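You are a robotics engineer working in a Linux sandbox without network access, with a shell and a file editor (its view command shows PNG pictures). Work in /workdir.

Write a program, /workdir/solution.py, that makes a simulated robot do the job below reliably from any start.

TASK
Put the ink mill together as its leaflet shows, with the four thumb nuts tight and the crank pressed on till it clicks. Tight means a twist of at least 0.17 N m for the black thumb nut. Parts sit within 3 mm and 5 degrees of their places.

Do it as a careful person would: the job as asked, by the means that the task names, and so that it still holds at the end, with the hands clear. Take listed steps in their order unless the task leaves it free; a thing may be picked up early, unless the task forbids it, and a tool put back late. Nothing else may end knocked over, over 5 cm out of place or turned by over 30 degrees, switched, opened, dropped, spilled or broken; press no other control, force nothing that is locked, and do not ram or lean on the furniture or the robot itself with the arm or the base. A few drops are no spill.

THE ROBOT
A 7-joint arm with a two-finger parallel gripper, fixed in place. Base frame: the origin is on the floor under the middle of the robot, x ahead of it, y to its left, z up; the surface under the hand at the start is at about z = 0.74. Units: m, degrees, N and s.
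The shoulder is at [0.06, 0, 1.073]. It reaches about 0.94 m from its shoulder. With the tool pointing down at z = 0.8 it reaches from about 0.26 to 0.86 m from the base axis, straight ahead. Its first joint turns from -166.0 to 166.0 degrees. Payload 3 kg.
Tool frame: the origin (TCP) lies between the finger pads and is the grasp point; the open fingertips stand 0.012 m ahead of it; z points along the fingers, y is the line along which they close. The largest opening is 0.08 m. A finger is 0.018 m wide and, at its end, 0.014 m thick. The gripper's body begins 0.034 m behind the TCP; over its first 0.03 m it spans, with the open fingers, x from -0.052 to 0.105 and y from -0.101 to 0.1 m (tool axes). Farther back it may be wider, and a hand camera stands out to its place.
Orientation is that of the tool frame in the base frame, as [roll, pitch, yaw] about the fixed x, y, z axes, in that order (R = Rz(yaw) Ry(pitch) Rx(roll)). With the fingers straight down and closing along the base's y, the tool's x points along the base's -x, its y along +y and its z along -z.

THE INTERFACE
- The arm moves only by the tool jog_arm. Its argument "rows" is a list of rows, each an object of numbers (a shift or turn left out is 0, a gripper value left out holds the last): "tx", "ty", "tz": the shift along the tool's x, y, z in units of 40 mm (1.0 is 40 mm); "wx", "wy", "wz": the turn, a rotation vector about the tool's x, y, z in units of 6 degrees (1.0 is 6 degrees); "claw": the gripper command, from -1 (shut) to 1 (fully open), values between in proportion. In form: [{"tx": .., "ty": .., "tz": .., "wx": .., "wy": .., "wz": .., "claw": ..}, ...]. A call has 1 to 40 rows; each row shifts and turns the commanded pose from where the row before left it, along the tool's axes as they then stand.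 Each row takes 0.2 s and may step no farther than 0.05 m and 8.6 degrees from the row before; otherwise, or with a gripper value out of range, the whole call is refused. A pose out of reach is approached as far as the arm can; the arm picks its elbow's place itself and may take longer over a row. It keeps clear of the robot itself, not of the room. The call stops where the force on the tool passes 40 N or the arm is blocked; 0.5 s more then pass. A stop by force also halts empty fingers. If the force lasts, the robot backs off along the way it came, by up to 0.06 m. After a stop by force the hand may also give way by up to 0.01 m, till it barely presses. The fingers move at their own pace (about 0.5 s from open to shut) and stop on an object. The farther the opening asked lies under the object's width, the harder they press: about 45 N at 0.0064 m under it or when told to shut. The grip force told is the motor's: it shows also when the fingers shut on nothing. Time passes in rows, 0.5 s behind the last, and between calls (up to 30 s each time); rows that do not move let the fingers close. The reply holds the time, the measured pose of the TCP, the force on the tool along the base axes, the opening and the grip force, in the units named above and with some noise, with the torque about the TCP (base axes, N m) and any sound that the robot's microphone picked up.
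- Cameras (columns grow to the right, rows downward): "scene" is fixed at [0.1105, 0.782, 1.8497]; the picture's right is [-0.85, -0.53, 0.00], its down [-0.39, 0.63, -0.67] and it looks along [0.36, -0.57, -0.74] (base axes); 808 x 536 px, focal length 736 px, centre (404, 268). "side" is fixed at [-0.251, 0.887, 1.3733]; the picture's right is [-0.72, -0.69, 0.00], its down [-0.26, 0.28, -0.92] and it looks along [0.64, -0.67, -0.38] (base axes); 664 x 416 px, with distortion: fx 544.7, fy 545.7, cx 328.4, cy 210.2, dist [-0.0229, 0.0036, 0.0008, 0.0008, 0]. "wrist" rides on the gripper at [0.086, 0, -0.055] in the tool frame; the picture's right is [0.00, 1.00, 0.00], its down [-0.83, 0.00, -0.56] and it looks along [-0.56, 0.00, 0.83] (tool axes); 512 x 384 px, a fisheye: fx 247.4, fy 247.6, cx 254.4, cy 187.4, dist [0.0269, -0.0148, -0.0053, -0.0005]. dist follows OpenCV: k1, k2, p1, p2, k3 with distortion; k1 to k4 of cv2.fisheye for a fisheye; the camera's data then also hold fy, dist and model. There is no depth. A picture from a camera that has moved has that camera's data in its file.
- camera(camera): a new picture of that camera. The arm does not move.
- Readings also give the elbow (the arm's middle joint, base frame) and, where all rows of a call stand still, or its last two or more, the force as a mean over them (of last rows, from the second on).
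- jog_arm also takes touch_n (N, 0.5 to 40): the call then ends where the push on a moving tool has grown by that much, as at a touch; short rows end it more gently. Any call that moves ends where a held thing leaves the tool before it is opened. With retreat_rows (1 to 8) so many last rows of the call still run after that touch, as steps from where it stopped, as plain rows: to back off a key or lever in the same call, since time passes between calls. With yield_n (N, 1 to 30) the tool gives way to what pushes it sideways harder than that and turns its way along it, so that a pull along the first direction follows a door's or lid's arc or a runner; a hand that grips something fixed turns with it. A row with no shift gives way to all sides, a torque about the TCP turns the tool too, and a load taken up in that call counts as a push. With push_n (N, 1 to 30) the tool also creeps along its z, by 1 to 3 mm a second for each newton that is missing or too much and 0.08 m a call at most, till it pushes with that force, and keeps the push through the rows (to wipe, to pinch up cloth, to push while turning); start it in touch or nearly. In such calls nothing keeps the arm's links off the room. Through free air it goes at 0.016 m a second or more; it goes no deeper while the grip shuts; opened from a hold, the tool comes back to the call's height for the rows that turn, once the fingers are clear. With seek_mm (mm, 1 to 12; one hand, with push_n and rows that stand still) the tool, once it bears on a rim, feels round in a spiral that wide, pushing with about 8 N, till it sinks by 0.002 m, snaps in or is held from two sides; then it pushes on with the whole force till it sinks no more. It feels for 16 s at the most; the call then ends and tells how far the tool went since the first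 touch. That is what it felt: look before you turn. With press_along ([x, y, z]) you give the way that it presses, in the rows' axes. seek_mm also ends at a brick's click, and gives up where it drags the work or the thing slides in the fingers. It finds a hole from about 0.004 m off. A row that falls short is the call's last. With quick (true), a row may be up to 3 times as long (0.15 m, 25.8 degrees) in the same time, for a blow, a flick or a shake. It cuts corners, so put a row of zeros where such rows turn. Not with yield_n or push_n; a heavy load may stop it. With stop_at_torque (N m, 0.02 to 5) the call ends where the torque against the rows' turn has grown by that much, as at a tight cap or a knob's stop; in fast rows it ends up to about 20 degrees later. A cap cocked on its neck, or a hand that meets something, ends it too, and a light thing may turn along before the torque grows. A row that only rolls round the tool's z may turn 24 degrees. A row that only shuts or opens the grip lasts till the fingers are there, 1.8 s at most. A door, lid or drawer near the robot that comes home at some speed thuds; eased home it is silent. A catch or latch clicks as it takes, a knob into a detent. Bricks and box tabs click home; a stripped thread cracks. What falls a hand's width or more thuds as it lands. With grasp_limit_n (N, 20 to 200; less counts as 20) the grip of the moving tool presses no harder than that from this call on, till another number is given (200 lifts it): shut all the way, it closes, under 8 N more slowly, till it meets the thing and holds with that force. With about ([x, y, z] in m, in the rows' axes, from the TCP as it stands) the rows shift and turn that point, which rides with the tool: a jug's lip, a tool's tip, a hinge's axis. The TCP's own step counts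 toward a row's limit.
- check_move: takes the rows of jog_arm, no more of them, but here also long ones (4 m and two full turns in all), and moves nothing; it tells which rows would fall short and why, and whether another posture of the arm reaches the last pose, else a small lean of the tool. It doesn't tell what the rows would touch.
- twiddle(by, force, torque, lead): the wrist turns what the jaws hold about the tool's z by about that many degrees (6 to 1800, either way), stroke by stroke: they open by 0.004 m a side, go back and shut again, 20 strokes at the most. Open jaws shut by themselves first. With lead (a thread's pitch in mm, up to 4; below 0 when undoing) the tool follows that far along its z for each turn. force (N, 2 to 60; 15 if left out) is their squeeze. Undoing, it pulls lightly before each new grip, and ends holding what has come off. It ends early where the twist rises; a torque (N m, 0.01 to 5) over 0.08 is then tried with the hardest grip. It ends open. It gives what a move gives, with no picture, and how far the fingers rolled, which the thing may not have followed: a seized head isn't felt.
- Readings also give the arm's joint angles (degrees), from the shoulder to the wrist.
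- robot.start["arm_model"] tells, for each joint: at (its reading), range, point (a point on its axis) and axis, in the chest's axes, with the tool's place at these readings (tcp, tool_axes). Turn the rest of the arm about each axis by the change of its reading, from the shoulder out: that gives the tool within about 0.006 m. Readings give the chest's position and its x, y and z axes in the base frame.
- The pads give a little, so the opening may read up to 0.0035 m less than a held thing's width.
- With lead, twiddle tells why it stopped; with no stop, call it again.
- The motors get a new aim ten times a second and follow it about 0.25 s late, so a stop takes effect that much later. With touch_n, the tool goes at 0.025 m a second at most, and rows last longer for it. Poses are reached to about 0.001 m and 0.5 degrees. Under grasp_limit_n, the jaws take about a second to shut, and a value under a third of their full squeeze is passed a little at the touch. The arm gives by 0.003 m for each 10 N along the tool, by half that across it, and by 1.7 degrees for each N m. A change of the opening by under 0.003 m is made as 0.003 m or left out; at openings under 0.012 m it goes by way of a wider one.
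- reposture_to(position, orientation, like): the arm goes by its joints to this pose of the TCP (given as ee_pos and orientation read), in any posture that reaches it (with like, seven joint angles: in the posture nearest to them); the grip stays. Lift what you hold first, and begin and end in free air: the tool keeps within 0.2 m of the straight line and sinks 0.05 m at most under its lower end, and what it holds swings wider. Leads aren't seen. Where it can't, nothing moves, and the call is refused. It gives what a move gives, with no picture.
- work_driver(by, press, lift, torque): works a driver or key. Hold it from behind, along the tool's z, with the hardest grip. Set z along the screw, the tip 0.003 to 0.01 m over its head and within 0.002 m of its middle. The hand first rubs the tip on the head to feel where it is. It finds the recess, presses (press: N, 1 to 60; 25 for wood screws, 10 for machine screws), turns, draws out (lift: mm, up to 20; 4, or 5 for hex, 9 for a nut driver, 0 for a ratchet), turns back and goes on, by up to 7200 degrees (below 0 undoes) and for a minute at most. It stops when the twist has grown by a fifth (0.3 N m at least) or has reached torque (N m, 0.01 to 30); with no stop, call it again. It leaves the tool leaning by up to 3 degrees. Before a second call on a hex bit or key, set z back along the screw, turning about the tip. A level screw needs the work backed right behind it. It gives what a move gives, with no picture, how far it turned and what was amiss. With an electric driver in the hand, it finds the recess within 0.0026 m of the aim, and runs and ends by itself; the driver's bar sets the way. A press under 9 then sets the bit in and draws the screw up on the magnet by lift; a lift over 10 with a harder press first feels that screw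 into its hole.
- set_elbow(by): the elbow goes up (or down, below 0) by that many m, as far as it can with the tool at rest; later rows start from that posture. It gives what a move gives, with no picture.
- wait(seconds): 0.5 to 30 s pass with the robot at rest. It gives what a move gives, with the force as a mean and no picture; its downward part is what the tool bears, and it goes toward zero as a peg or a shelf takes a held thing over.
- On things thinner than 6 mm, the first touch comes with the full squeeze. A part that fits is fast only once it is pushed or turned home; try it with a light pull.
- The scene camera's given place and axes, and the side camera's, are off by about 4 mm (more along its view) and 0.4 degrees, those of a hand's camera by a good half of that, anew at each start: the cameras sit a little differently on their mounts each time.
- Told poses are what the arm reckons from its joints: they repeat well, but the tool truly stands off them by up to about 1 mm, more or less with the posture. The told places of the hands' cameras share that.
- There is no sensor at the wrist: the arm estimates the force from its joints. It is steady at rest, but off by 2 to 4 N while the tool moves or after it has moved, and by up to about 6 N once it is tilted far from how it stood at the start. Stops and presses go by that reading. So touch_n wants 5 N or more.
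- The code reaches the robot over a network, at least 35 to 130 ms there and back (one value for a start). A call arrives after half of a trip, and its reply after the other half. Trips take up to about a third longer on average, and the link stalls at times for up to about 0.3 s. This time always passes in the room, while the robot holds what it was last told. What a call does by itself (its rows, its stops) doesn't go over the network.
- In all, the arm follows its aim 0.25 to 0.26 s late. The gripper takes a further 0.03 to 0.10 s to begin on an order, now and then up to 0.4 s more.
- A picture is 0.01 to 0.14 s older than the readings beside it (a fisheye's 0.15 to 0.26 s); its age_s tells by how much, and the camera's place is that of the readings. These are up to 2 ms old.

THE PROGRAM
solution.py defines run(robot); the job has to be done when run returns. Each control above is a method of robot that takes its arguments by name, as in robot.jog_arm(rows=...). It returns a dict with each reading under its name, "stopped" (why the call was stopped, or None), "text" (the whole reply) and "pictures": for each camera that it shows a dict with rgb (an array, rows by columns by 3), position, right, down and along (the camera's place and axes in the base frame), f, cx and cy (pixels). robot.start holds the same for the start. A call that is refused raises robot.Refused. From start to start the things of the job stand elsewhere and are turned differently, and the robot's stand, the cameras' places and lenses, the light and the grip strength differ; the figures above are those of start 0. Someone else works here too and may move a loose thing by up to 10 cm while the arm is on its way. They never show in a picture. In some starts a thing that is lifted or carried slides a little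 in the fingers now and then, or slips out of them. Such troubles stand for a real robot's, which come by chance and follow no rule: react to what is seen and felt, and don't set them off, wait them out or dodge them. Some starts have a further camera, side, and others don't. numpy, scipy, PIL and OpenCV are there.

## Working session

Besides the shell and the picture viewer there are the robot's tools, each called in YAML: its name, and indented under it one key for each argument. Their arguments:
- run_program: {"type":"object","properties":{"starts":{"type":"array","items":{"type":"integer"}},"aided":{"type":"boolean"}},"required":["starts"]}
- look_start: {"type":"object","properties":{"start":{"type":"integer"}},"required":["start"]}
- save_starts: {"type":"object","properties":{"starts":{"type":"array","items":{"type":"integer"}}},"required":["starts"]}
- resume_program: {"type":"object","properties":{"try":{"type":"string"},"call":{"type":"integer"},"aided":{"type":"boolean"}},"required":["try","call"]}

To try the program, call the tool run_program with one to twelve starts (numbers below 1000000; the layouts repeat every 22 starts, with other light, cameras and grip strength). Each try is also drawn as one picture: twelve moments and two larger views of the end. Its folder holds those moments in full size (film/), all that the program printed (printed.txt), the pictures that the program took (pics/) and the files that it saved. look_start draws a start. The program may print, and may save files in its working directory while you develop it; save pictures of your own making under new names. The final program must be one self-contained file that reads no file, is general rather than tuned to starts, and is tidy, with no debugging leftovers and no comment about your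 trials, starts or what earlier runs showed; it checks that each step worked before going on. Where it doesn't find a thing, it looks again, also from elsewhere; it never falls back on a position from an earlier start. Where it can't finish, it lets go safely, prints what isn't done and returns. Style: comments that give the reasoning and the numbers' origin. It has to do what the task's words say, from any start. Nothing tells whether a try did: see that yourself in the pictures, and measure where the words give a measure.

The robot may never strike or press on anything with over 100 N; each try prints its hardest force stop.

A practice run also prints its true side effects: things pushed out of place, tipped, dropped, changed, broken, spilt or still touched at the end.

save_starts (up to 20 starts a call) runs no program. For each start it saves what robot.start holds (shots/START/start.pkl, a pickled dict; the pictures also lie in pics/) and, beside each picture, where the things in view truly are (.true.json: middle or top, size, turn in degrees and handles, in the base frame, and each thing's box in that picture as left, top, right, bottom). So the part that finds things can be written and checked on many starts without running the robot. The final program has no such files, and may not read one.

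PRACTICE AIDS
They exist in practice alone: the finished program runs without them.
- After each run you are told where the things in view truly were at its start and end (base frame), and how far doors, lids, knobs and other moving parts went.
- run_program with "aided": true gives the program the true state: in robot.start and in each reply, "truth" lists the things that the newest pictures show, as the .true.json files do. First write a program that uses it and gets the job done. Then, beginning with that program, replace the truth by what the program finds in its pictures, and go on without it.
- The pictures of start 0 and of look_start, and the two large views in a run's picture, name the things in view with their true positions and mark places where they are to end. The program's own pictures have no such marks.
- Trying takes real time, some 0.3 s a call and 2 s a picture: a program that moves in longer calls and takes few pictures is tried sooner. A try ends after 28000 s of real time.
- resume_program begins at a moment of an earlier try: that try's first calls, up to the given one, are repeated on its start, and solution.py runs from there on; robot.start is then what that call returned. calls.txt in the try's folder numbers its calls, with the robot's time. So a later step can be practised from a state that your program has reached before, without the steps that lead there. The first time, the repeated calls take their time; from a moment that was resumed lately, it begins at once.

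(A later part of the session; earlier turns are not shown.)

View /workdir/pics/a.png

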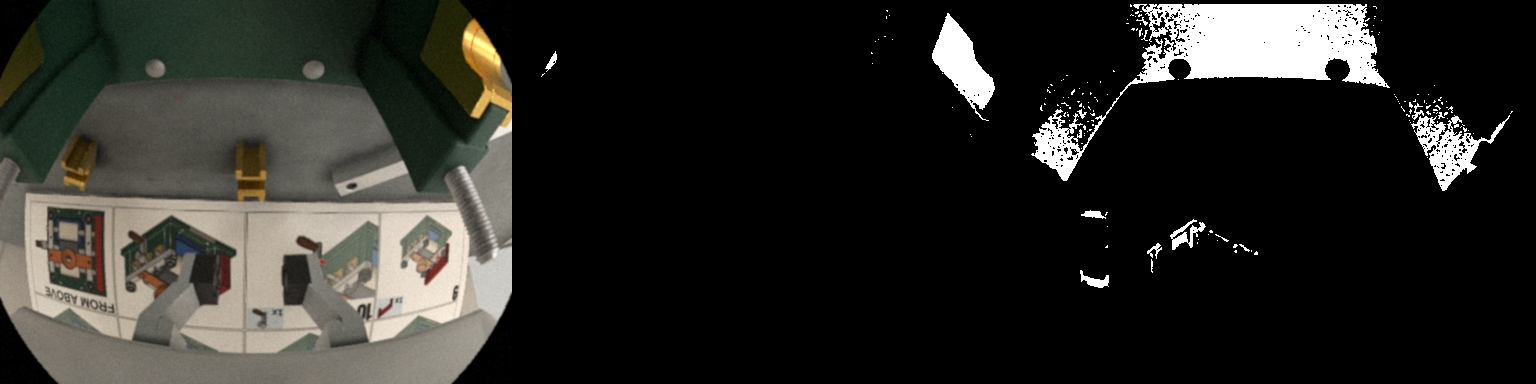

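```bash
cd /workdir/dev; wc -l *.py; cat p1_geom.py
```

```text
    44 base0.py
    12 build.py
    38 camutil.py
     3 exp.py
   125 joint.py
     7 lg.py
    25 m_frame.py
    64 metro.py
    12 mont.py
    54 off.py
   363 p1_geom.py
   158 p2_shapes.py
   351 p3_find.py
   149 p4_arm.py
   316 p5_plan.py
   422 p6_job.py
   338 p6_old.py
    23 rep.py
    28 sheet.py
     8 t.py
    18 t1.py
    21 t10.py
    10 t11.py
    22 t12.py
    21 t13.py
     8 t14.py
    12 t2.py
    22 t3.py
    16 t4.py
    23 t5.py
    42 t6.py
    20 t7.py
    43 t8.py
    15 t9.py
    13 x.py
    56 x_dev.py
    37 x_exp.py
  2939 total
import dataclasses
import functools
import itertools

import cv2
import numpy as np
from scipy.spatial import ConvexHull, cKDTree
from scipy.spatial.transform import Rotation

MM = 0.001
EX, EY, EZ = np.eye(3)


# ---------------------------------------------------------------- poses

def unit(v):
    v = np.asarray(v, float)
    return v / np.sqrt((v * v).sum(-1, keepdims=True) + 1e-24)


def cross(a, b):
    return np.array([a[1] * b[2] - a[2] * b[1], a[2] * b[0] - a[0] * b[2], a[0] * b[1] - a[1] * b[0]])


def pose(p=(0, 0, 0), R=None):
    T = np.eye(4)
    T[:3, 3] = p
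    if R is not None:
        T[:3, :3] = R
    return T


def shift(x=0.0, y=0.0, z=0.0):
    return pose((x, y, z))


def turn(axis, degrees):
    return pose(R=Rotation.from_rotvec(unit(axis) * degrees, degrees=True).as_matrix())


def inv(T):
    return pose(-T[:3, :3].T @ T[:3, 3], T[:3, :3].T)


def apply(T, points):
    return np.asarray(points, float) @ T[:3, :3].T + T[:3, 3]


def motion(x):
    """The pose given by six numbers: a shift (m) and a rotation vector (rad)."""
    return pose(x[:3], Rotation.from_rotvec(x[3:6]).as_matrix())


def numbers(T):
    return np.r_[T[:3, 3], Rotation.from_matrix(T[:3, :3]).as_rotvec()]


def gap(A, B):
    """How far two poses lie apart, in m and in degrees."""
    x = numbers(inv(A) @ B)
    return np.linalg.norm(x[:3]), np.degrees(np.linalg.norm(x[3:]))


def alike(A, B, metres, degrees):
    return bool(np.all(np.array(gap(A, B)) < (metres, degrees)))


def angle(a, b):
    return np.degrees(np.arccos(np.clip(unit(a) @ unit(b), -1, 1)))


def heading(v):
    return np.degrees(np.arctan2(v[1], v[0]))


def across(v):
    """Two unit vectors square to v and to each other."""
    a = unit(cross(v, EZ if abs(unit(v)[2]) < 0.9 else EX))
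    return a, cross(unit(v), a)


# ---------------------------------------------------------------- shapes

class Shape:
    """A rigid thing: convex solids, and the edges by which a camera knows it.

    It is built from measures in mm and kept in m.
    """

    def __init__(self, spacing=1.5, colour=None):
        self.spacing, self.colour = spacing * MM, colour
        self.solids, self.colours, self.rods, self._edges = [], [], [], []

    def hull(self, corners):
        corners = np.array(corners, float) * MM
        planes = ConvexHull(corners).equations
        planes = planes[np.sort(np.unique(planes.round(7), axis=0, return_index=True)[1])]
        self.solids.append((corners, planes))
        self.colours.append(self.colour)

    def line(self, a, b, crease=False):
        a, b = np.array(a, float) * MM, np.array(b, float) * MM
        n = max(1, int(np.linalg.norm(b - a) / self.spacing + 0.3))
        points = a + np.outer((np.arange(n) + 0.5) / n, b - a)
        self._edges.append((points, np.tile(unit(b - a), (n, 1)), np.full(n, crease)))

    def arc(self, centre, u, v, radius, start=0, end=360):
        n = max(2, int(np.radians(end - start) * radius * MM / min(self.spacing, MM) + 0.3))
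        a = np.radians(start + (end - start) * (np.arange(n) + 0.5) / n)[:, None]
        points = (np.array(centre) + radius * (np.cos(a) * u + np.sin(a) * v)) * MM
        self._edges.append((points, np.cos(a) * v - np.sin(a) * u, np.zeros(n, bool)))

    def box(self, x, y, z, edges=True):
        corners = np.array(list(itertools.product(x, y, z)), float)
        self.hull(corners)
        for i, j in itertools.combinations(range(8), 2):
            if edges and i ^ j in (1, 2, 4):
                self.line(corners[i], corners[j], crease=True)

    def rod(self, a, b, ra, rb=None, rims=(0, 1)):
        a, b, rb = np.array(a, float), np.array(b, float), ra if rb is None else rb
        u, v = across(b - a)
        ring = np.array([np.cos(t) * u + np.sin(t) * v for t in np.arange(16) * np.pi / 8])
        self.hull(np.r_[a + ra * ring, b + rb * ring])
        self.rods.append((a * MM, b * MM, ra * MM, rb * MM))
        for k in rims:
            self.arc((a, b)[k], u, v, (ra, rb)[k])

    def done(self):
        """Finishes the shape. Seams between flush boxes are no edges and are dropped."""
        self.corners = np.concatenate([c for c, _ in self.solids])
        self.centres = np.array([c.mean(0) for c, _ in self.solids])
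        self.radii = np.array([np.linalg.norm(c - c.mean(0), axis=1).max() for c, _ in self.solids])
        self.middle = (self.corners.min(0) + self.corners.max(0)) / 2
        self.radius = np.linalg.norm(self.corners - self.middle, axis=1).max()
        if self._edges:
            points, tangents, crease = (np.concatenate(a) for a in zip(*self._edges))
            u, v = np.roll(tangents, 1, axis=1), np.roll(tangents, 2, axis=1)
            filled = sum(self.depth(points + 0.2 * MM * (i * u + j * v)) > 0
                         for i in (-1, 1) for j in (-1, 1))
            keep = ~crease | (filled % 2 == 1)
            self.points, self.tangents = points[keep], tangents[keep]
        return self

    def skin(self, spacing):
        """Points spread over the surface, their outward normals and their colours."""
        rng = np.random.default_rng(0)
        found = []
        for (corners, _), colour in zip(self.solids, self.colours):
            hull = ConvexHull(corners)
            faces = corners[hull.simplices]
            area = np.linalg.norm(np.cross(*(faces[:, 1:] - faces[:, :1]).swapaxes(0, 1)), axis=1)
            n = int(area.sum() / 2 / spacing ** 2) + 1
            pick = np.searchsorted(np.cumsum(area), (np.arange(n) + 0.5) / n * area.sum())
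            points = np.einsum("ni,nij->nj", rng.dirichlet(np.ones(3), n), faces[pick])
            found.append((points, hull.equations[pick, :3], np.full(n, colour, object)))
        points, normals, colours = (np.concatenate(a) for a in zip(*found))
        outer = self.depth(points + 0.3 * MM * normals) < 0
        return points[outer], normals[outer], colours[outer]

    def depth(self, points):
        """How deep points lie inside; below zero, how far outside at least."""
        return np.max([-(p[:, :3] @ points.T + p[:, 3:]).max(0) for _, p in self.solids], axis=0)

    def hides(self, points, eye, grow=-0.12 * MM):
        """Which points the shape, grown by a margin, hides from the eye."""
        hidden = np.zeros(len(points), bool)
        rays, to = points - eye, self.centres - eye
        ahead = np.maximum(unit(rays) @ to.T, 0)
        near = (to * to).sum(1) - ahead ** 2 < (self.radii + 2 * abs(grow)) ** 2
        for k in np.flatnonzero(near.any(0)):
            some, planes = np.flatnonzero(near[:, k]), self.solids[k][1]
            rate = planes[:, :3] @ rays[some].T + 1e-15
            t = (grow - planes[:, :3] @ eye - planes[:, 3])[:, None] / rate
            enter, leave = np.where(rate < 0, t, 0).max(0), np.where(rate < 0, 1, t).min(0)
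            hidden[some] |= np.maximum(enter, 0) < np.minimum(leave, 1)
        return hidden

    def outline(self, eye):
        """Points and tangents of all edges, with the flanks of the rods as the eye sees them."""
        points, tangents = [self.points], [self.tangents]
        for a, b, ra, rb in self.rods:
            length, axis = np.linalg.norm(b - a), unit(b - a)
            along = (eye - a) @ axis
            away = eye - a - along * axis
            cos = np.clip((ra + (rb - ra) * along / length) / np.linalg.norm(away), -1, 1)
            n = max(1, int(length / self.spacing + 0.3))
            for side in (-1, 1):
                out = cos * unit(away) + side * np.sqrt(1 - cos ** 2) * cross(axis, unit(away))
                first, last = a + ra * out, b + rb * out
                points.append(first + np.outer((np.arange(n) + 0.5) / n, last - first))
                tangents.append(np.tile(unit(last - first), (n, 1)))
        return np.concatenate(points), np.concatenate(tangents)


# ---------------------------------------------------------------- pictures

class View:
    """A picture with its camera. `mount` corrects the camera's told place."""

    def __init__(self, picture, mount=np.eye(4)):
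        self.rgb = np.ascontiguousarray(picture["rgb"])
        axes = np.array([picture["right"], picture["down"], picture["along"]], float).T
        self.told = pose(picture["position"], Rotation.from_matrix(axes).as_matrix())
        self.T = self.told @ mount
        self.focal = np.array([picture["f"], picture.get("fy", picture["f"])])
        self.centre = np.array([picture["cx"], picture["cy"]])
        self.fisheye = picture.get("model") == "fisheye"
        self.dist = np.array(picture.get("dist", np.zeros(5)), float)
        self.size = np.array(self.rgb.shape[1::-1])
        self.cover = []  # posed shapes that stand in this view's way
        self.smooth = cv2.GaussianBlur(self.rgb.astype(np.float32), (0, 0), 0.6)

    @property
    def eye(self):
        return self.T[:3, 3]

    def _stretch(self, t):
        k = self.dist
        return 1 + t ** 2 * (k[0] + t ** 2 * (k[1] + t ** 2 * (k[2] + t ** 2 * k[3])))

    def pixels(self, q):
        """Pixels of points that are given in the camera's axes."""
        if self.fisheye:
            r = np.maximum(np.hypot(q[..., 0], q[..., 1]), 1e-12)
            t = np.minimum(np.arctan2(r, q[..., 2]), 1.4)
            xy = q[..., :2] * (t * self._stretch(t) / r)[..., None]
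        else:
            xy = q[..., :2] / np.maximum(q[..., 2:], 1e-6)
            r2 = np.minimum(np.sum(xy ** 2, axis=-1, keepdims=True), 2)
            xy = xy * (1 + r2 * (self.dist[0] + r2 * self.dist[1]))
        return xy * self.focal + self.centre

    def project(self, points):
        return self.pixels(apply(inv(self.T), points))

    def rays(self, pixels):
        xy = (np.asarray(pixels, float) - self.centre) / self.focal
        bent = np.maximum(np.linalg.norm(xy, axis=-1, keepdims=True), 1e-9)
        t = bent
        for _ in range(8):
            t = bent / (self._stretch(t) if self.fisheye
                        else 1 + t ** 2 * (self.dist[0] + t ** 2 * self.dist[1]))
        t = t if self.fisheye else np.arctan(t)
        return np.concatenate([xy / bent * np.sin(t), np.cos(t)], axis=-1) @ self.T[:3, :3].T

    def on_level(self, pixels, z):
        rays = self.rays(pixels)
        return self.eye + rays * (z - self.eye[2]) / np.minimum(rays[..., 2:], -1e-3)

    def inside(self, pixels, margin=3):
        ok = np.all((pixels > margin) & (pixels < self.size - 1 - margin), axis=-1)
        if self.fisheye:  # its picture fades to black outside a circle
            ok &= np.linalg.norm(pixels - self.centre, axis=-1) < 1.03 * self.focal[0] - margin
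        return ok

    def sample(self, pixels, image=None):
        """Colours (or another image's values) between the pixels."""
        image = self.smooth if image is None else image
        flat = np.asarray(pixels, np.float32).reshape(-1, 2)
        padded = np.zeros((len(flat) // 1024 + 1, 1024, 2), np.float32)
        padded.reshape(-1, 2)[:len(flat)] = flat
        out = cv2.remap(image, padded, None, cv2.INTER_CUBIC, borderMode=cv2.BORDER_REPLICATE)
        return out.reshape((-1,) + image.shape[2:])[:len(flat)].reshape(
            np.shape(pixels)[:-1] + image.shape[2:])


def covered(view, points, cover, grow=0.0):
    """Which points lie behind one of the posed shapes in `cover`."""
    hidden = np.zeros(len(points), bool)
    if cover and len(points):
        to = np.array([apply(T, shape.middle) for shape, T in cover]) - view.eye
        off = (to * to).sum(1) - np.maximum(unit(points - view.eye) @ to.T, 0).max(0) ** 2
        for (shape, T), miss in zip(cover, off):
            if miss < (shape.radius + 2 * abs(grow)) ** 2:
                back = inv(T)
                hidden |= shape.hides(apply(back, points), apply(back, view.eye), grow)
    return hidden


class Edges:
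    """The visible edges of a posed shape, matched to the edges in a picture.

    Each edge point looks along its normal for a steep change of colour, up to
    `reach` pixels away. With a long reach the points first agree on one shift
    of the whole outline, so that each doesn't run to an edge of its own.
    """

    def __init__(self, view, shape, T, reach, cover=()):
        eye = apply(inv(T), view.eye)
        points, tangents = shape.outline(eye)
        world = apply(T, points)
        at = view.project(world)
        keep = np.flatnonzero(view.inside(at, 4))
        keep = keep[~shape.hides(points[keep], eye)]
        keep = keep[~covered(view, world[keep], cover, 0.7 * MM)]
        way = view.project(apply(T, points[keep] + 1e-4 * tangents[keep])) - at[keep]
        self.view, self.index, self.points = view, keep, points[keep]
        at, along = at[keep], unit(way)
        self.normals = along[:, ::-1] * [1, -1]

        steps = np.arange(-reach - 1, reach + 1.01, 0.5)
        line = at[:, None] + steps[:, None] * self.normals[:, None]
        profile = np.mean([view.sample(line + s * along[:, None]) for s in (-1.5, 0, 1.5)], axis=0)
        slope = np.linalg.norm(profile[:, 2:] - profile[:, :-2], axis=2)
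        steps = steps[2:-2]
        left, mid, right = slope[:, :-2], slope[:, 1:-1], slope[:, 2:]
        expected, width = np.zeros((len(at), 1)), 0.6 * reach
        if reach > 4 and len(at):
            shifts = np.mgrid[-reach:reach + 1, -reach:reach + 1].reshape(2, -1)
            shifts = shifts[:, np.hypot(*shifts) <= reach]
            some = slice(None, None, len(at) // 400 + 1)
            votes = cv2.GaussianBlur(mid[some] / (mid[some] + 20), (7, 1), 0.15 * reach)
            column = np.rint(2 * (self.normals[some] @ shifts + reach - 0.5)).astype(int)
            votes = np.take_along_axis(votes, column.clip(0, len(steps) - 1), axis=1).sum(0)
            agreed = shifts[:, np.argmax(votes * (1 - 0.08 * (np.hypot(*shifts) / reach) ** 2))]
            expected, width = (self.normals @ agreed)[:, None], 0.35 * reach
        merit = np.where((mid > left) & (mid >= right), np.sqrt(mid), 0)
        merit = merit * np.exp(-0.5 * ((steps - expected) / width) ** 2)
        best = (np.arange(len(at)), merit.argmax(1))
        bend = np.minimum(left[best] - 2 * mid[best] + right[best], -1e-6)
        self.offset = steps[best[1]] + np.clip(0.25 * (left[best] - right[best]) / bend, -0.3, 0.3)
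        self.found = at + self.offset[:, None] * self.normals
        self.strength = np.where(merit[best] > 0, mid[best], 0)

        # Grain gives slopes of about 4. An edge seen end-on tells little, and
        # two edges that lie nearer together than the blur pull at each other.
        self.weight = self.strength ** 2 / (self.strength ** 2 + 8.0 ** 2)
        scale = 1e-4 * view.focal[0] / np.linalg.norm(world[keep] - view.eye, axis=1)
        self.share = np.minimum(np.linalg.norm(way, axis=1) / scale, 1)
        if len(at):
            i, j = cKDTree(at).query_pairs(4.0, output_type="ndarray").T
            apart = np.abs(np.sum((at[i] - at[j]) * self.normals[i], axis=1))
            crowded = (apart > 0.6) & (apart < 3) & (np.abs(np.sum(along[i] * along[j], 1)) > 0.8)
            self.share[np.unique(np.r_[i[crowded], j[crowded]])] *= 0.15
        self.weight *= self.share

    def misses(self, T, camera=None, points=None):
        """Pixels by which the edges of the shape at T miss those found."""
        camera = self.view.T if camera is None else camera
        at = self.view.pixels(apply(inv(camera) @ T, self.points if points is None else points))
        return np.sum((at - self.found) * self.normals, axis=1)

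    def support(self, T):
        """The share of the edges that the picture bears out."""
        hit = (np.abs(self.misses(T)) < 1.0) & (self.strength > 6)
        return np.sum(self.share * hit) / max(np.sum(self.share), 1e-9)


def solve(misses, weight, x, spread, scale, rounds=4):
    """Robust least squares. `spread` is how far each unknown is expected from zero.

    Neighbouring edge points share their errors, so each counts as good to one pixel only.
    """
    x, spread = np.array(x, float), np.asarray(spread, float)
    r = misses(x)
    J = np.array([(misses(x + 1e-6 * e) - r) / 1e-6 for e in np.eye(len(x))]).T
    for _ in range(rounds):
        w = weight / (1 + (r / scale) ** 2) ** 2
        step = -np.linalg.solve(J.T @ (w[:, None] * J) + np.diag(spread ** -2),
                                J.T @ (w * r) + x / spread ** 2)
        x, r = x + step, r + J @ step
    return x
```

```bash
cd /workdir/dev; cat p2_shapes.py
```

```text
# ---------------------------------------------------------------- the mill
# Measures are in mm, taken from close pictures of the parts. The mill's axes:
# x from the dish to the back, y toward the gears, z up; the origin lies on the
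# table amid the four studs. Each part is drawn turned as it sits in the mill.

WALL_Y, STUD_X, PITCH = 54, 66, 37  # the walls' middles, the studs, slot to slot
BASE_TOP, SLOT_FLOOR, WALL_TOP, STUD_TOP = 12, 46, 68, 89
AXLE_Z, BAR_HEIGHT, GUARD_Y = 61.7, 12, 78
BAR_TOP = WALL_TOP + BAR_HEIGHT
SIDES = (-1, 1)


def span(side, a, b):
    return sorted((side * a, side * b))


def frame_shape():
    s = Shape(2.0, "green")
    base, floor, top = BASE_TOP - 2, SLOT_FLOOR - 1, WALL_TOP - 1  # rounded edges look lower
    s.box((-81.5, 81.5), (-65.6, 91.3), (0, base))
    for k in SIDES:
        wall = span(k, WALL_Y - 3.9, WALL_Y + 3.9)
        s.box((-57.4, 57.4), wall, (base, floor))
        for j in SIDES:
            s.box(span(j, 9.4, PITCH - 9.4), wall, (floor, top))
            s.box(span(j, PITCH + 9.4, 57.4), wall, (floor, top))
            s.box(span(j, 57.4, 74.6), span(k, WALL_Y - 6.7, WALL_Y + 6.7), (base, top))
    s.colour = None
    for k in SIDES:
        s.rod((k * STUD_X, GUARD_Y, base), (k * STUD_X, GUARD_Y, 30.5), 2, rims=(1,))
        for j in SIDES:
            s.rod((j * STUD_X, k * WALL_Y, top), (j * STUD_X, k * WALL_Y, STUD_TOP - 1), 2.9)
            s.arc((j * 75, k * 30, 11.2), EX, EY, 3.8)  # the heads of the screws in the base
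    return s.done()


def dish_shape():
    s = Shape(1.5, "blue")
    for x, y, r, z in ((26.8, 39.8, 8, 15.5), (24.7, 37.7, 6, 15.5), (26, 39, 7, 0.8)):
        for j in SIDES:
            s.line((j * x, r - y, z), (j * x, y - r, z))
            s.line((r - x, j * y, z), (x - r, j * y, z))
            for k in SIDES:
                s.arc((j * (x - r), k * (y - r), z), j * EX, k * EY, r, 0, 90)
    s.hull([(j * (x - a), k * (y - b), z) for j in SIDES for k in SIDES
            for x, y, z in ((26.8, 39.8, 15.5), (25.9, 38.8, 0)) for a, b in ((0, 8), (2.4, 2.4), (8, 0))])
    return s.done()


def block_shape():
    s = Shape(1.0, "brass")
    s.box((-6.5, 6.5), (-7.4, 7.4), (0, 10.7), edges=False)
    for j in SIDES:
        s.box(span(j, 6.5, 8.7), (-7.4, 7.4), (1.4, 22))  # the lower edges are chamfered
        s.line((-6.5, j * 7.4, 0), (6.5, j * 7.4, 0))
        s.arc((0, j * 7.4, 16.3), EX, EZ, 5.3, 180, 360)
        for k in SIDES:
            s.box(span(j, 8.7, 12.9), span(k, 4.4, 7.4), (0.9, 22))
    return s.done()


def roller_shape(drive):
    s = Shape(1.5, "dull" if drive else "white")
    s.rod((0, -27.5, 0), (0, 27.5, 0), 18.2)
    s.colour = "brown"
    s.rod((0, 72.2, 0), (0, 80.2, 0), 18.4)
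    s.colour = None
    s.rod((0, -68, 0), (0, 72.2, 0), 4.9, rims=(0,))
    for k in SIDES:
        s.rod((0, k * 42.1, 0), (0, k * 44.6, 0), 8)
    if drive:
        s.rod((0, -83, 0), (0, -68, 0), 3.8, rims=(0,))
    return s.done()


def bar_shape():
    s = Shape(1.5, "shiny")
    s.box((-75, 75), (-7, 7), (0, BAR_HEIGHT + 0.2))
    s.colour = None
    for k in SIDES:
        s.arc((k * STUD_X, 0, BAR_HEIGHT + 0.2), EX, EY, 3.45)
        s.rod((k * PITCH / 2, 0, BAR_HEIGHT), (k * PITCH / 2, 0, 22), 2.3, rims=(0,))
    return s.done()


def nut_shape():
    s = Shape(1.0, "black")
    s.rod((0, 0, 6), (0, 0, 16), 11.7)
    s.arc((0, 0, 16), EX, EY, 3.3)
    s.colour = "brass"
    s.rod((0, 0, 0), (0, 0, 6), 6, rims=(0,))
    return s.done()


def hopper_shape():
    s = Shape(1.5, "copper")
    s.box((-13, 13), (-61, 61), (0, 2.8))
    s.rod((0, 0, 2.8), (0, 0, 20), 9.5, 21, rims=())
    s.rod((0, 0, 20), (0, 0, 36), 21, rims=())
    s.arc((0, 0, 36), EX, EY, 20.2)
    for k in SIDES:
        s.arc((0, k * WALL_Y, 2.8), EX, EY, 2.9)
    return s.done()


def guard_shape():
    s = Shape(2.0, "red")
    s.box((-59.5, 59.5), (-7.9, 7.9), (71.5, 75))
    s.box((-59.5, 59.5), (5.2, 7.9), (24.3, 71.5))
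    for k in SIDES:
        s.box(span(k, 59.5, 72.9), (-7.9, 7.9), (0, 75))
    return s.done()


def crank_shape():
    """The origin is the mouth of the bore."""
    s = Shape(1.0, "brown")
    s.rod((0, -5.5, -40), (0, -35, -40), 6.3, 7.8, rims=())
    s.rod((0, -35, -40), (0, -40, -40), 7.8, 5.5, rims=(1,))
    s.colour = "steel"
    s.rod((0, 0, 0), (0, -19, 0), 9)
    s.arc((0, 0, 0), EX, EZ, 4.6)
    s.box((-6.6, 6.6), (-5.5, 0), (-46.7, -7.5))
    return s.done()


def leaflet_shape():
    """An A3 card that leans back by 30 degrees; the origin is the middle of its foot."""
    s = Shape(8.0, "white")
    face = [(0, -210, 1), (0, 210, 1), (150, 210, 264), (150, -210, 264)]
    s.hull(face + [(170, -210, 1), (170, 210, 1)])
    for i in range(4):
        s.line(face[i], face[i - 1])
    return s.done()


@functools.lru_cache(maxsize=None)
def hand_shape(opening, whole=True):
    """The hand in the tool's axes, or only as much of it as its own camera sees.

    The measures are the task's, filled in from the fixed cameras' pictures.
    """
    s, pad = Shape(), opening / MM / 2
    for k in SIDES:
        s.box((-9, 9), span(k, pad, pad + 14.5), (-7, 12), edges=False)
        s.hull([(j * x, k * (pad + y), z) for j in SIDES for x, y, z in (
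            (9, 5, -7), (9, 14.5, -7), (10.5, 26, -23), (10.5, 26, -36), (10.5, 8, -36))])
    s.hull([(j * x, k * y, z) for j in SIDES for k in SIDES
            for x, y, z in ((19, 103, -35), (22, 103, -100), (32 if whole else 22, 15, -100))])
    if whole:
        s.box((-53, -20), (-18, 18), (-82, -42), edges=False)
        s.hull([(x, k * 17, z) for k in SIDES  # the camera on its bracket
                for x, z in ((20, -85), (20, -98), (90, -82), (110, -63), (95, -43), (74, -58))])
        s.box((-46, 46), (-100, 100), (-145, -100), edges=False)
        s.rod((0, 0, -145), (0, 0, -300), 58, rims=())
    return s.done()
```

```bash
cd /workdir/dev; cat p3_find.py
```

```text
# ---------------------------------------------------------------- finding things

TABLE_Z = 0.74  # told by the task
SHOULDER = np.array([0.06, 0.0, 1.073])

# Hue (degrees), saturation and brightness of each colour, as ranges, after the
# picture has been divided by the colour of the table around it.
COLOURS = {
    "green": ((100, 180), (0.16, 1), (0, 9)),
    "blue": ((205, 240), (0.22, 1), (0.2, 9)),
    "brass": ((31, 62), (0.25, 1), (0.2, 9)),
    "brown": ((10, 32), (0.25, 0.78), (0.15, 1.0)),
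    "copper": ((10, 36), (0.48, 1), (0.3, 9)),
    "red": ((-15, 12), (0.35, 1), (0.2, 9)),
    "black": ((-60, 300), (0, 0.25), (0, 0.63)),
    "white": ((-60, 300), (0, 0.18), (1.16, 9)),
    "shiny": ((-60, 300), (0, 0.18), (1.12, 9)),  # steel that faces up
    "steel": ((-60, 300), (0, 0.2), (0, 9)),
    "dull": ((-60, 300), (0, 0.2), (0, 1.3)),
    "table": ((-60, 300), (0, 0.12), (0.62, 1.2)),
}


def colour_maps(view):
    """For each colour a map of the picture: 1 where it shows, else 0."""
    if not hasattr(view, "maps"):
        grid = np.mgrid[0:view.size[0]:4, 0:view.size[1]:4].T
        reach = np.linalg.norm(view.on_level(grid, TABLE_Z)[..., :2] - (0.45, 0), axis=-1)
        small = view.smooth[::4, ::4] + 1
        plain = view.inside(grid) & (small.min(2) > 0.55 * small.max(2)) & (small.max(2) > 30)
        near = plain & (reach < 0.5) if np.sum(plain & (reach < 0.5)) > 500 else plain
        tint = np.log(small[..., ::2] / small[..., 1:2])
        # The table is the commonest plain colour: climb to the peak of the tints.
        peak = np.median(tint[near], axis=0)
        for width in (0.1, 0.06, 0.04):
            alike = np.exp(-0.5 * np.sum((tint - peak) ** 2, axis=2) / width ** 2) * plain
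            peak = np.average(tint[near], axis=0, weights=alike[near] + 1e-9)
        green = small[..., 1]
        light = np.full_like(green, np.median(green[near & (alike >= np.median(alike[near]))]))
        for width, blur in ((0.35, 16), (0.15, 7)):  # follow the shadows, pass over the things
            w = (alike * np.exp(-0.5 * (np.log(green / light) / width) ** 2)).astype(np.float32)
            light = ((cv2.GaussianBlur(w * green, (0, 0), blur) + 0.01 * light)
                     / (cv2.GaussianBlur(w, (0, 0), blur) + 0.01))
        table = cv2.resize(light, tuple(view.size))[..., None] * np.exp([peak[0], 0, peak[1]])
        hsv = cv2.cvtColor(((view.smooth + 1) / table).astype(np.float32), cv2.COLOR_RGB2HSV)
        hsv[..., 0] = (hsv[..., 0] + 60) % 360 - 60
        seen = view.inside(np.mgrid[0:view.size[0], 0:view.size[1]].T)
        view.maps = {name: (cv2.inRange(hsv, *np.array(box, float).T) > 0) & seen
                     for name, box in COLOURS.items()}
        behind = covered(view, view.eye + view.rays(grid).reshape(-1, 3), view.cover, MM)
        view.maps["open"] = seen & (cv2.resize(np.float32(behind).reshape(grid.shape[:2]),
                                               tuple(view.size)) == 0)
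    return view.maps


def edge_maps(view):
    """For each of eight directions, how steep an edge runs across it near each pixel, 0 to 1."""
    if not hasattr(view, "slopes"):
        gx, gy = (cv2.Sobel(view.smooth, -1, *d, scale=0.125) for d in ((1, 0), (0, 1)))
        view.slopes = []
        for a in np.arange(8) * np.pi / 8:
            along, over = (np.sqrt(((gx * c + gy * s) ** 2).sum(2))
                           for c, s in ((np.cos(a), np.sin(a)), (-np.sin(a), np.cos(a))))
            slope = np.maximum(over - along, 0).astype(np.float32)
            view.slopes.append(cv2.blur(cv2.dilate(slope / (slope + 8), np.ones((3, 3))), (3, 3)))
        view.slopes = np.array(view.slopes)
    return view.slopes


def shows(view, colour, pixels):
    """Whether these pixels have that colour."""
    u, v = np.clip(np.rint(pixels).astype(int), 0, view.size - 1).T
    return colour_maps(view)[colour][v, u]


def blobs(view, colour, cover):
    """Patches of a colour: the area (m^2), points on the table behind it, whether it is cut short.

    The patches are taken a second time without their thin parts, which may
    join a thing to a shadow or to its neighbour.
    """
    maps, found = colour_maps(view), []
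    v, u = np.nonzero(maps[colour] & maps["open"])
    floor = view.on_level(np.c_[u, v], TABLE_Z)
    keep = np.flatnonzero((np.linalg.norm(floor[:, :2] - SHOULDER[:2], axis=1) < 1.05)  # in reach
                          & (unit(floor - view.eye)[:, 2] < -0.55))  # not seen at too flat an angle
    keep = keep[~covered(view, floor[keep], cover, 2 * MM)]
    v, u, floor = v[keep], u[keep], floor[keep]
    area = (np.linalg.norm(floor - view.eye, axis=1) / view.focal[0]) ** 2
    mask = np.zeros(view.rgb.shape[:2], np.uint8)
    mask[v, u] = 1
    border = cv2.dilate(np.uint8(~maps["open"] | (maps[colour] & (mask == 0))),
                        np.ones((5, 5), np.uint8))[v, u] > 0
    for thin in (3, 11):
        disc = cv2.getStructuringElement(cv2.MORPH_ELLIPSE, (thin, thin))
        core = cv2.dilate(cv2.morphologyEx(mask, cv2.MORPH_OPEN, disc), np.ones((3, 3), np.uint8))
        label = cv2.connectedComponents(core)[1][v, u]
        for k in np.flatnonzero(np.bincount(label, minlength=1) > 15):
            size, blob = area[label == k].sum(), floor[label == k]
            if k and not any(np.linalg.norm(blob.mean(0) - b.mean(0)) < 0.004 for _, b, _ in found):
                found.append((size, blob[::len(blob) // 120 + 1],
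                              thin > 3 or border[label == k].any()))
    return found


class Kind:
    """One kind of part: its shape, the colours that give it away and the ways it can lie.

    `rests` are turns of the shape, the usual ones first, and `usual` is their
    number; `period` is the turn about the vertical that leaves it looking the
    same. A hold is a place for the TCP, the line of closing and the width there.
    """

    def __init__(self, name, shape, seeds, period, rests=(pose(),), usual=1, holds=(), grain=2.0):
        self.name, self.shape, self.period, self.usual = name, shape, period, usual
        self.holds = [(np.array(at) * MM, axis, width * MM) for at, axis, width in holds]
        self.skin, self.normals, self.colours = shape.skin(grain * MM)
        self.seeds = {c: (self.skin[self.colours == c].mean(0),  # its middle, its mean outline
                          np.sum(self.colours == c) * (grain * MM) ** 2 / 4) for c in seeds}
        self.middle, self.radius = shape.middle, shape.radius
        self.rests = [shift(z=R[2, 3] - apply(pose(R=R[:3, :3]), shape.corners)[:, 2].min())
                      @ pose(R=R[:3, :3]) for R in rests]
        painted = np.flatnonzero(self.colours != None)  # noqa: E711
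        self.painted = painted[::len(painted) // 500 + 1]
        self.core = (self.skin - 1.5 * MM * self.normals)[self.painted]
        self.points = np.r_[shape.skin(4 * MM)[0], shape.corners]  # what the hand may not touch

    def likeness(self, view, T, cover=None):
        """The share of the part's visible skin that has the right colour.

        With `cover` given, also tells what share of the skin is in sight at all.
        """
        eye, pick = apply(inv(T), view.eye), self.painted
        facing = np.sum(unit(eye - self.skin[pick]) * self.normals[pick], axis=1)
        pick, facing = pick[facing > 0.2], facing[facing > 0.2]
        if cover is not None:
            own = self.shape.hides(self.skin[pick], eye)
            pick, facing = pick[~own], facing[~own]
        world = apply(T, self.skin[pick])
        pixels = view.project(world)
        weight = facing * view.inside(pixels) * (
            shows(view, "open", pixels) if cover is None
            else ~covered(view, world, [*cover, *view.cover]))
        right, colours = np.zeros(len(pick)), self.colours[pick]
        colours[(colours == "shiny") & (self.normals[pick] @ T[2, :3] < 0.8)] = "steel"
        for colour in set(colours):
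            right[colours == colour] = shows(view, colour, pixels[colours == colour])
        share = weight @ right / max(weight.sum(), 1e-9)
        return share if cover is None else (share, weight.sum() / max(facing.sum(), 1e-9))


SURE, DOUBTFUL = 0.55, 0.2
ON_TABLE = (0.02, 0.02, 1e-6, 1e-6, 1e-6, 0.5)  # spreads of a thing that lies on the table


def fit(shape, views, T, spread=ON_TABLE, reaches=(5, 3, 2), cover=(), axes=None):
    """Moves a shape till its edges meet those in the views.

    `spread` tells how far it may well lie from T, along and about `axes`: by
    default the base's axes, through the shape's middle. Gives the pose and
    the share of its edges that were seen.
    """
    if axes is None:
        axes = pose(apply(T, shape.corners.mean(0)))
    rest, x = inv(axes) @ T, np.zeros(6)
    for reach in reaches:
        edges = [Edges(v, shape, axes @ motion(x) @ rest, reach, [*cover, *v.cover]) for v in views]

        def misses(y):
            return np.concatenate([e.misses(axes @ motion(y) @ rest) for e in edges])

        x = solve(misses, np.concatenate([e.weight for e in edges]), x, spread, 0.45 * reach)
    T = axes @ motion(x) @ rest
    return T, np.average([e.support(T) for e in edges], weights=[len(e.points) + 1e-9 for e in edges])


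def guesses(kind, view, blob, colour, rest):
    """Poses of a part, resting that way, that would explain a blob; the best first."""
    anchor = apply(rest, kind.seeds[colour][0])
    middle = blob.mean(0) + anchor[2] / (view.eye[2] - TABLE_Z) * (view.eye - blob.mean(0))

    def posed(x):
        return (shift(*middle[:2], TABLE_Z) @ turn(EZ, x[2])
                @ shift(x[0] - anchor[0], x[1] - anchor[1]) @ rest)

    @functools.lru_cache(maxsize=None)
    def outline(yaw):
        eye = apply(inv(posed((0, 0, yaw))), view.eye)
        points, tangents = (a[::len(a) // 150 + 1] for a in kind.shape.outline(eye))
        return np.array([points, points + MM * tangents])

    def merit(x):
        T = posed(x)
        at, beyond = view.project(apply(T, outline(round(x[2], -1))))
        way = np.rint(np.arctan2(*(beyond - at).T[::-1]) * 8 / np.pi).astype(int) % 8
        u, v = np.clip(np.rint(at).astype(int), 0, view.size - 1).T
        return (edge_maps(view)[way, v, u].mean() * kind.likeness(view, T)
                * covered(view, blob, [(kind.shape, T)], 1.5 * MM).mean())

    step = min(15, np.degrees(0.008 / kind.radius))
    period = kind.period if rest is kind.rests[0] else 360
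    yaws = np.linspace(0, period, max(1, int(period / step)), endpoint=False)
    merits = np.array([merit((0, 0, a)) for a in yaws])
    peaks = np.flatnonzero((merits >= np.roll(merits, 1)) & (merits >= np.roll(merits, -1))
                           & (merits > max(0.05, 0.7 * merits.max())))
    found = []
    for k in sorted(peaks, key=lambda k: -merits[k])[:3]:
        x, best = np.array([0, 0, yaws[k]]), merits[k]
        for size in (6, 2):
            for move in np.diag([size * MM, size * MM, step * size / 12 * (period > 0)]):
                for sign in SIDES:
                    while move.any() and (better := merit(x + sign * move)) > best + 1e-3:
                        x, best = x + sign * move, better
        found.append((best, posed(x)))
    return [T for best, T in sorted(found, key=lambda f: -f[0]) if best > 0.1]


def on_bare_table(kind, view, T, cover):
    """The share of a narrow band round the part that shows the table."""
    eye, own = apply(inv(T), view.eye), kind.skin[::len(kind.skin) // 150 + 1]
    u, v = across(kind.middle - eye)
    band = np.concatenate([own + 6 * MM * way for way in (u, v, -u, -v)])
    band = apply(T, band[~kind.shape.hides(eye + 2 * (band - eye), eye, 2 * MM)])
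    pixels = view.project(band)
    pixels = pixels[view.inside(pixels)]
    pixels = pixels[~covered(view, view.on_level(pixels, TABLE_Z), [*cover, *view.cover], 2 * MM)]
    return (np.sum(shows(view, "dull", pixels)) + 1) / (len(pixels) + 1)


def overlap(kind, T, shape, place, share=0.05):
    """Whether a part at T would lie inside another thing."""
    T = inv(place) @ T
    return (np.linalg.norm(apply(T, kind.middle) - shape.middle) < kind.radius + shape.radius
            and np.mean(shape.depth(apply(T, kind.core)) > 0) > share)


def examine(kind, views, T, cover, reaches=(5, 3, 2)):
    """Fits a part that lies on the table to the views that show it best.

    Gives its pose and a mark from 0 to 1: the share of its edges that are
    seen, times the share of its skin that has the right colour, times the
    share of bare table round it.
    """
    middle = apply(T, kind.middle)
    near = [v for v in views if v.inside(v.project(middle), 8)]
    near = sorted(near, key=lambda v: np.linalg.norm(v.eye - middle) / v.focal[0])[:4]
    sight = [kind.likeness(v, T, cover)[1] / np.linalg.norm(v.eye - middle) for v in near]
    best = [near[k] for k in np.argsort(sight)[::-1][:2] if sight[k] > 0.65 * max(sight) > 0]
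    if not best:
        return T, 0.0
    T, support = fit(kind.shape, best, T, ON_TABLE, reaches, cover)
    if any(overlap(kind, T, shape, place) for shape, place in cover):
        return T, 0.0
    shares, seen = np.array([kind.likeness(v, T, cover) for v in best]).T
    shares *= [min(1, 1.25 * on_bare_table(kind, v, T, cover)) for v in best]
    return T, support * np.average(shares, weights=seen + 1e-9) * min(1, 1.7 * seen.max())


def detect(kinds, views, cover, odd_rests=False):
    """Parts of these kinds in the views, outside `cover`: (mark, kind, pose), the best first."""
    patches = []
    for colour in {c for kind in kinds for c in kind.seeds}:
        for view in views:
            for area, blob, cut in blobs(view, colour, cover):
                pixel = np.linalg.norm(blob.mean(0) - view.eye) / view.focal[0]
                patches.append(((cut, pixel), view, colour, area, blob))
    found = []
    for _, view, colour, area, blob in sorted(patches, key=lambda p: p[0]):
        sure = [(kind.shape, T) for mark, kind, T in found if mark > SURE]
        if covered(view, blob, sure, 3 * MM).mean() > 0.85:
            continue
        for kind in kinds:
            if colour in kind.seeds and 0.2 < area / kind.seeds[colour][1] < 2.5:
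                for rest in kind.rests[:None if odd_rests else kind.usual]:
                    for T in guesses(kind, view, blob, colour, rest):
                        others = [other for other in sure if not overlap(kind, T, *other)]
                        T, mark = examine(kind, views, T, [*cover, *others])
                        found.append((mark, kind, T))
    kept = []
    for mark, kind, T in sorted(found, key=lambda f: -f[0]):
        if mark > DOUBTFUL and not any(overlap(kind, T, k.shape, place) for _, k, place in kept):
            kept.append((mark, kind, T))
    return kept


def calibrate(pictures, frame, covers):
    """The hand camera's true seat and the frame's pose, from pictures round the frame."""
    spread = [3 * MM] * 3 + [0.007] * 3 + [0.02, 0.02, 0.3 * MM, 1e-3, 1e-3, 0.1]
    x, views = np.zeros(12), [View(p) for p in pictures]
    for reach in (16, 10, 6, 4, 3, 2, 2):
        for v in views:
            v.T = v.told @ motion(x[:6])
        edges = [Edges(v, FRAME.shape, frame @ motion(x[6:]), reach, c) for v, c in zip(views, covers)]

        def misses(y):
            return np.concatenate([e.misses(frame @ motion(y[6:]), e.view.told @ motion(y[:6]))
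                                   for e in edges])

        x = solve(misses, np.concatenate([e.weight for e in edges]), x, spread, 0.45 * reach)
    frame = frame @ motion(x[6:])
    return motion(x[:6]), frame, np.mean([e.support(frame) for e in edges])


def find_leaflet(view, frame):
    """The leaflet stands by the frame and faces the robot; its rim is brighter than all round it."""
    rim, way = LEAFLET.shape.points[::4], LEAFLET.shape.tangents[::4]
    inward = 0.012 * unit(np.cross(way, np.cross(rim.mean(0) - rim, way)))
    light = np.log(cv2.GaussianBlur(view.smooth.mean(2), (0, 0), 1.5) + 5)
    places = np.mgrid[-0.4:0.41:0.02, -0.4:0.41:0.02, 0:1].reshape(3, -1).T + frame[:3, 3]
    found = []
    for yaw in heading(frame[:3, 3] - SHOULDER) + np.arange(-60, 61, 5):
        a, b = (view.project(apply(turn(EZ, yaw), rim + k * inward) + places[:, None]) for k in SIDES)
        step = np.tanh(5 * (view.sample(b, light) - view.sample(a, light)))
        merit = np.mean(step * view.inside(a) * view.inside(b), axis=1)
        found.append((merit.max(), pose(places[merit.argmax()]) @ turn(EZ, yaw)))
    merit, T = max(found, key=lambda f: f[0])
    return fit(LEAFLET.shape, [view], T, reaches=(8, 5, 3, 2))[0] if merit > 0.45 else None


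def round_holds(z, width):
    return [((0, 0, z), turn(EZ, a)[:3, 0], width) for a in range(0, 180, 30)]


# The heights of the holds keep the fingertips (12 mm beyond the TCP) above
# what lies round the part in the mill: ribs, collars, the cap bars.
ON_SIDE, ON_END, UPSIDE_DOWN, ON_RACK = turn(EX, 90), turn(EY, 90), turn(EX, 180), shift(z=5.3 * MM)
LEAFLET = Kind("leaflet", leaflet_shape(), [], 360, grain=10)
FRAME = Kind("frame", frame_shape(), ["green"], 360, grain=4)
DISH = Kind("dish", dish_shape(), ["blue"], 180, (pose(), UPSIDE_DOWN), holds=[
    ((0, 0, 20.5), EX, 54), *[((0, k * 38.7, 18), EY, 2.5) for k in SIDES],
    *[((k * 25.7, 0, 18), EX, 2.5) for k in SIDES]])
BLOCK = Kind("bearing block", block_shape(), ["brass"], 180, (pose(), ON_SIDE, ON_END, UPSIDE_DOWN),
             holds=[((0, 0, 15), EY, 14.8), ((0, 0, 14), EX, 25.8)], grain=1.5)
ROLLER = Kind("white roller", roller_shape(False), ["white"], 360, (ON_RACK, pose()),
              holds=[((0, 4, 4), EX, 36.4), ((0, 0, 21.5), EY, 55)])
DRIVE = Kind("drive roller", roller_shape(True), ["brown"], 360, (ON_RACK, pose()),
             holds=[((0, 0, 21.5), EY, 55), ((0, 4, 4), EX, 36.4)])
BAR = Kind("cap bar", bar_shape(), ["shiny"], 180, (pose(), ON_SIDE), holds=[
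    ((0, 0, 15.5), EY, 14), *[((k * 42, 0, 14), EY, 14) for k in SIDES],
    ((0, 0, 25.5), EX, 41.6), ((0, 0, 6), EZ, 12)])
NUT = Kind("thumb nut", nut_shape(), ["black"], 0, (pose(), ON_SIDE), holds=round_holds(14.5, 23.4))
HOPPER = Kind("hopper", hopper_shape(), ["copper"], 180, (pose(), turn(EY, 112), UPSIDE_DOWN),
              holds=round_holds(33, 42) + [((0, k * 45, 12), EX, 26) for k in SIDES])
GUARD = Kind("guard", guard_shape(), ["red"], 360, (pose(), ON_SIDE, inv(ON_SIDE)), grain=3, holds=[
    ((0, 0, 75), EY, 15.8), *[((k * 62, 0, 70), EY, 15.8) for k in SIDES],
    *[((k * 66.2, 0, 12), EX, 13.4) for k in SIDES]])
CRANK = Kind("crank", crank_shape(), ["brown"], 360, (ON_END, inv(ON_END), inv(ON_SIDE)), usual=2,
             holds=[((0, -16, 0), EZ, 18), ((0, -25, -40), EZ, 14.6), ((0, -3, -24), EY, 5.5)])
WANTED = {DISH: 1, BLOCK: 6, ROLLER: 2, DRIVE: 1, BAR: 2, NUT: 4, HOPPER: 1, GUARD: 1, CRANK: 1}
```

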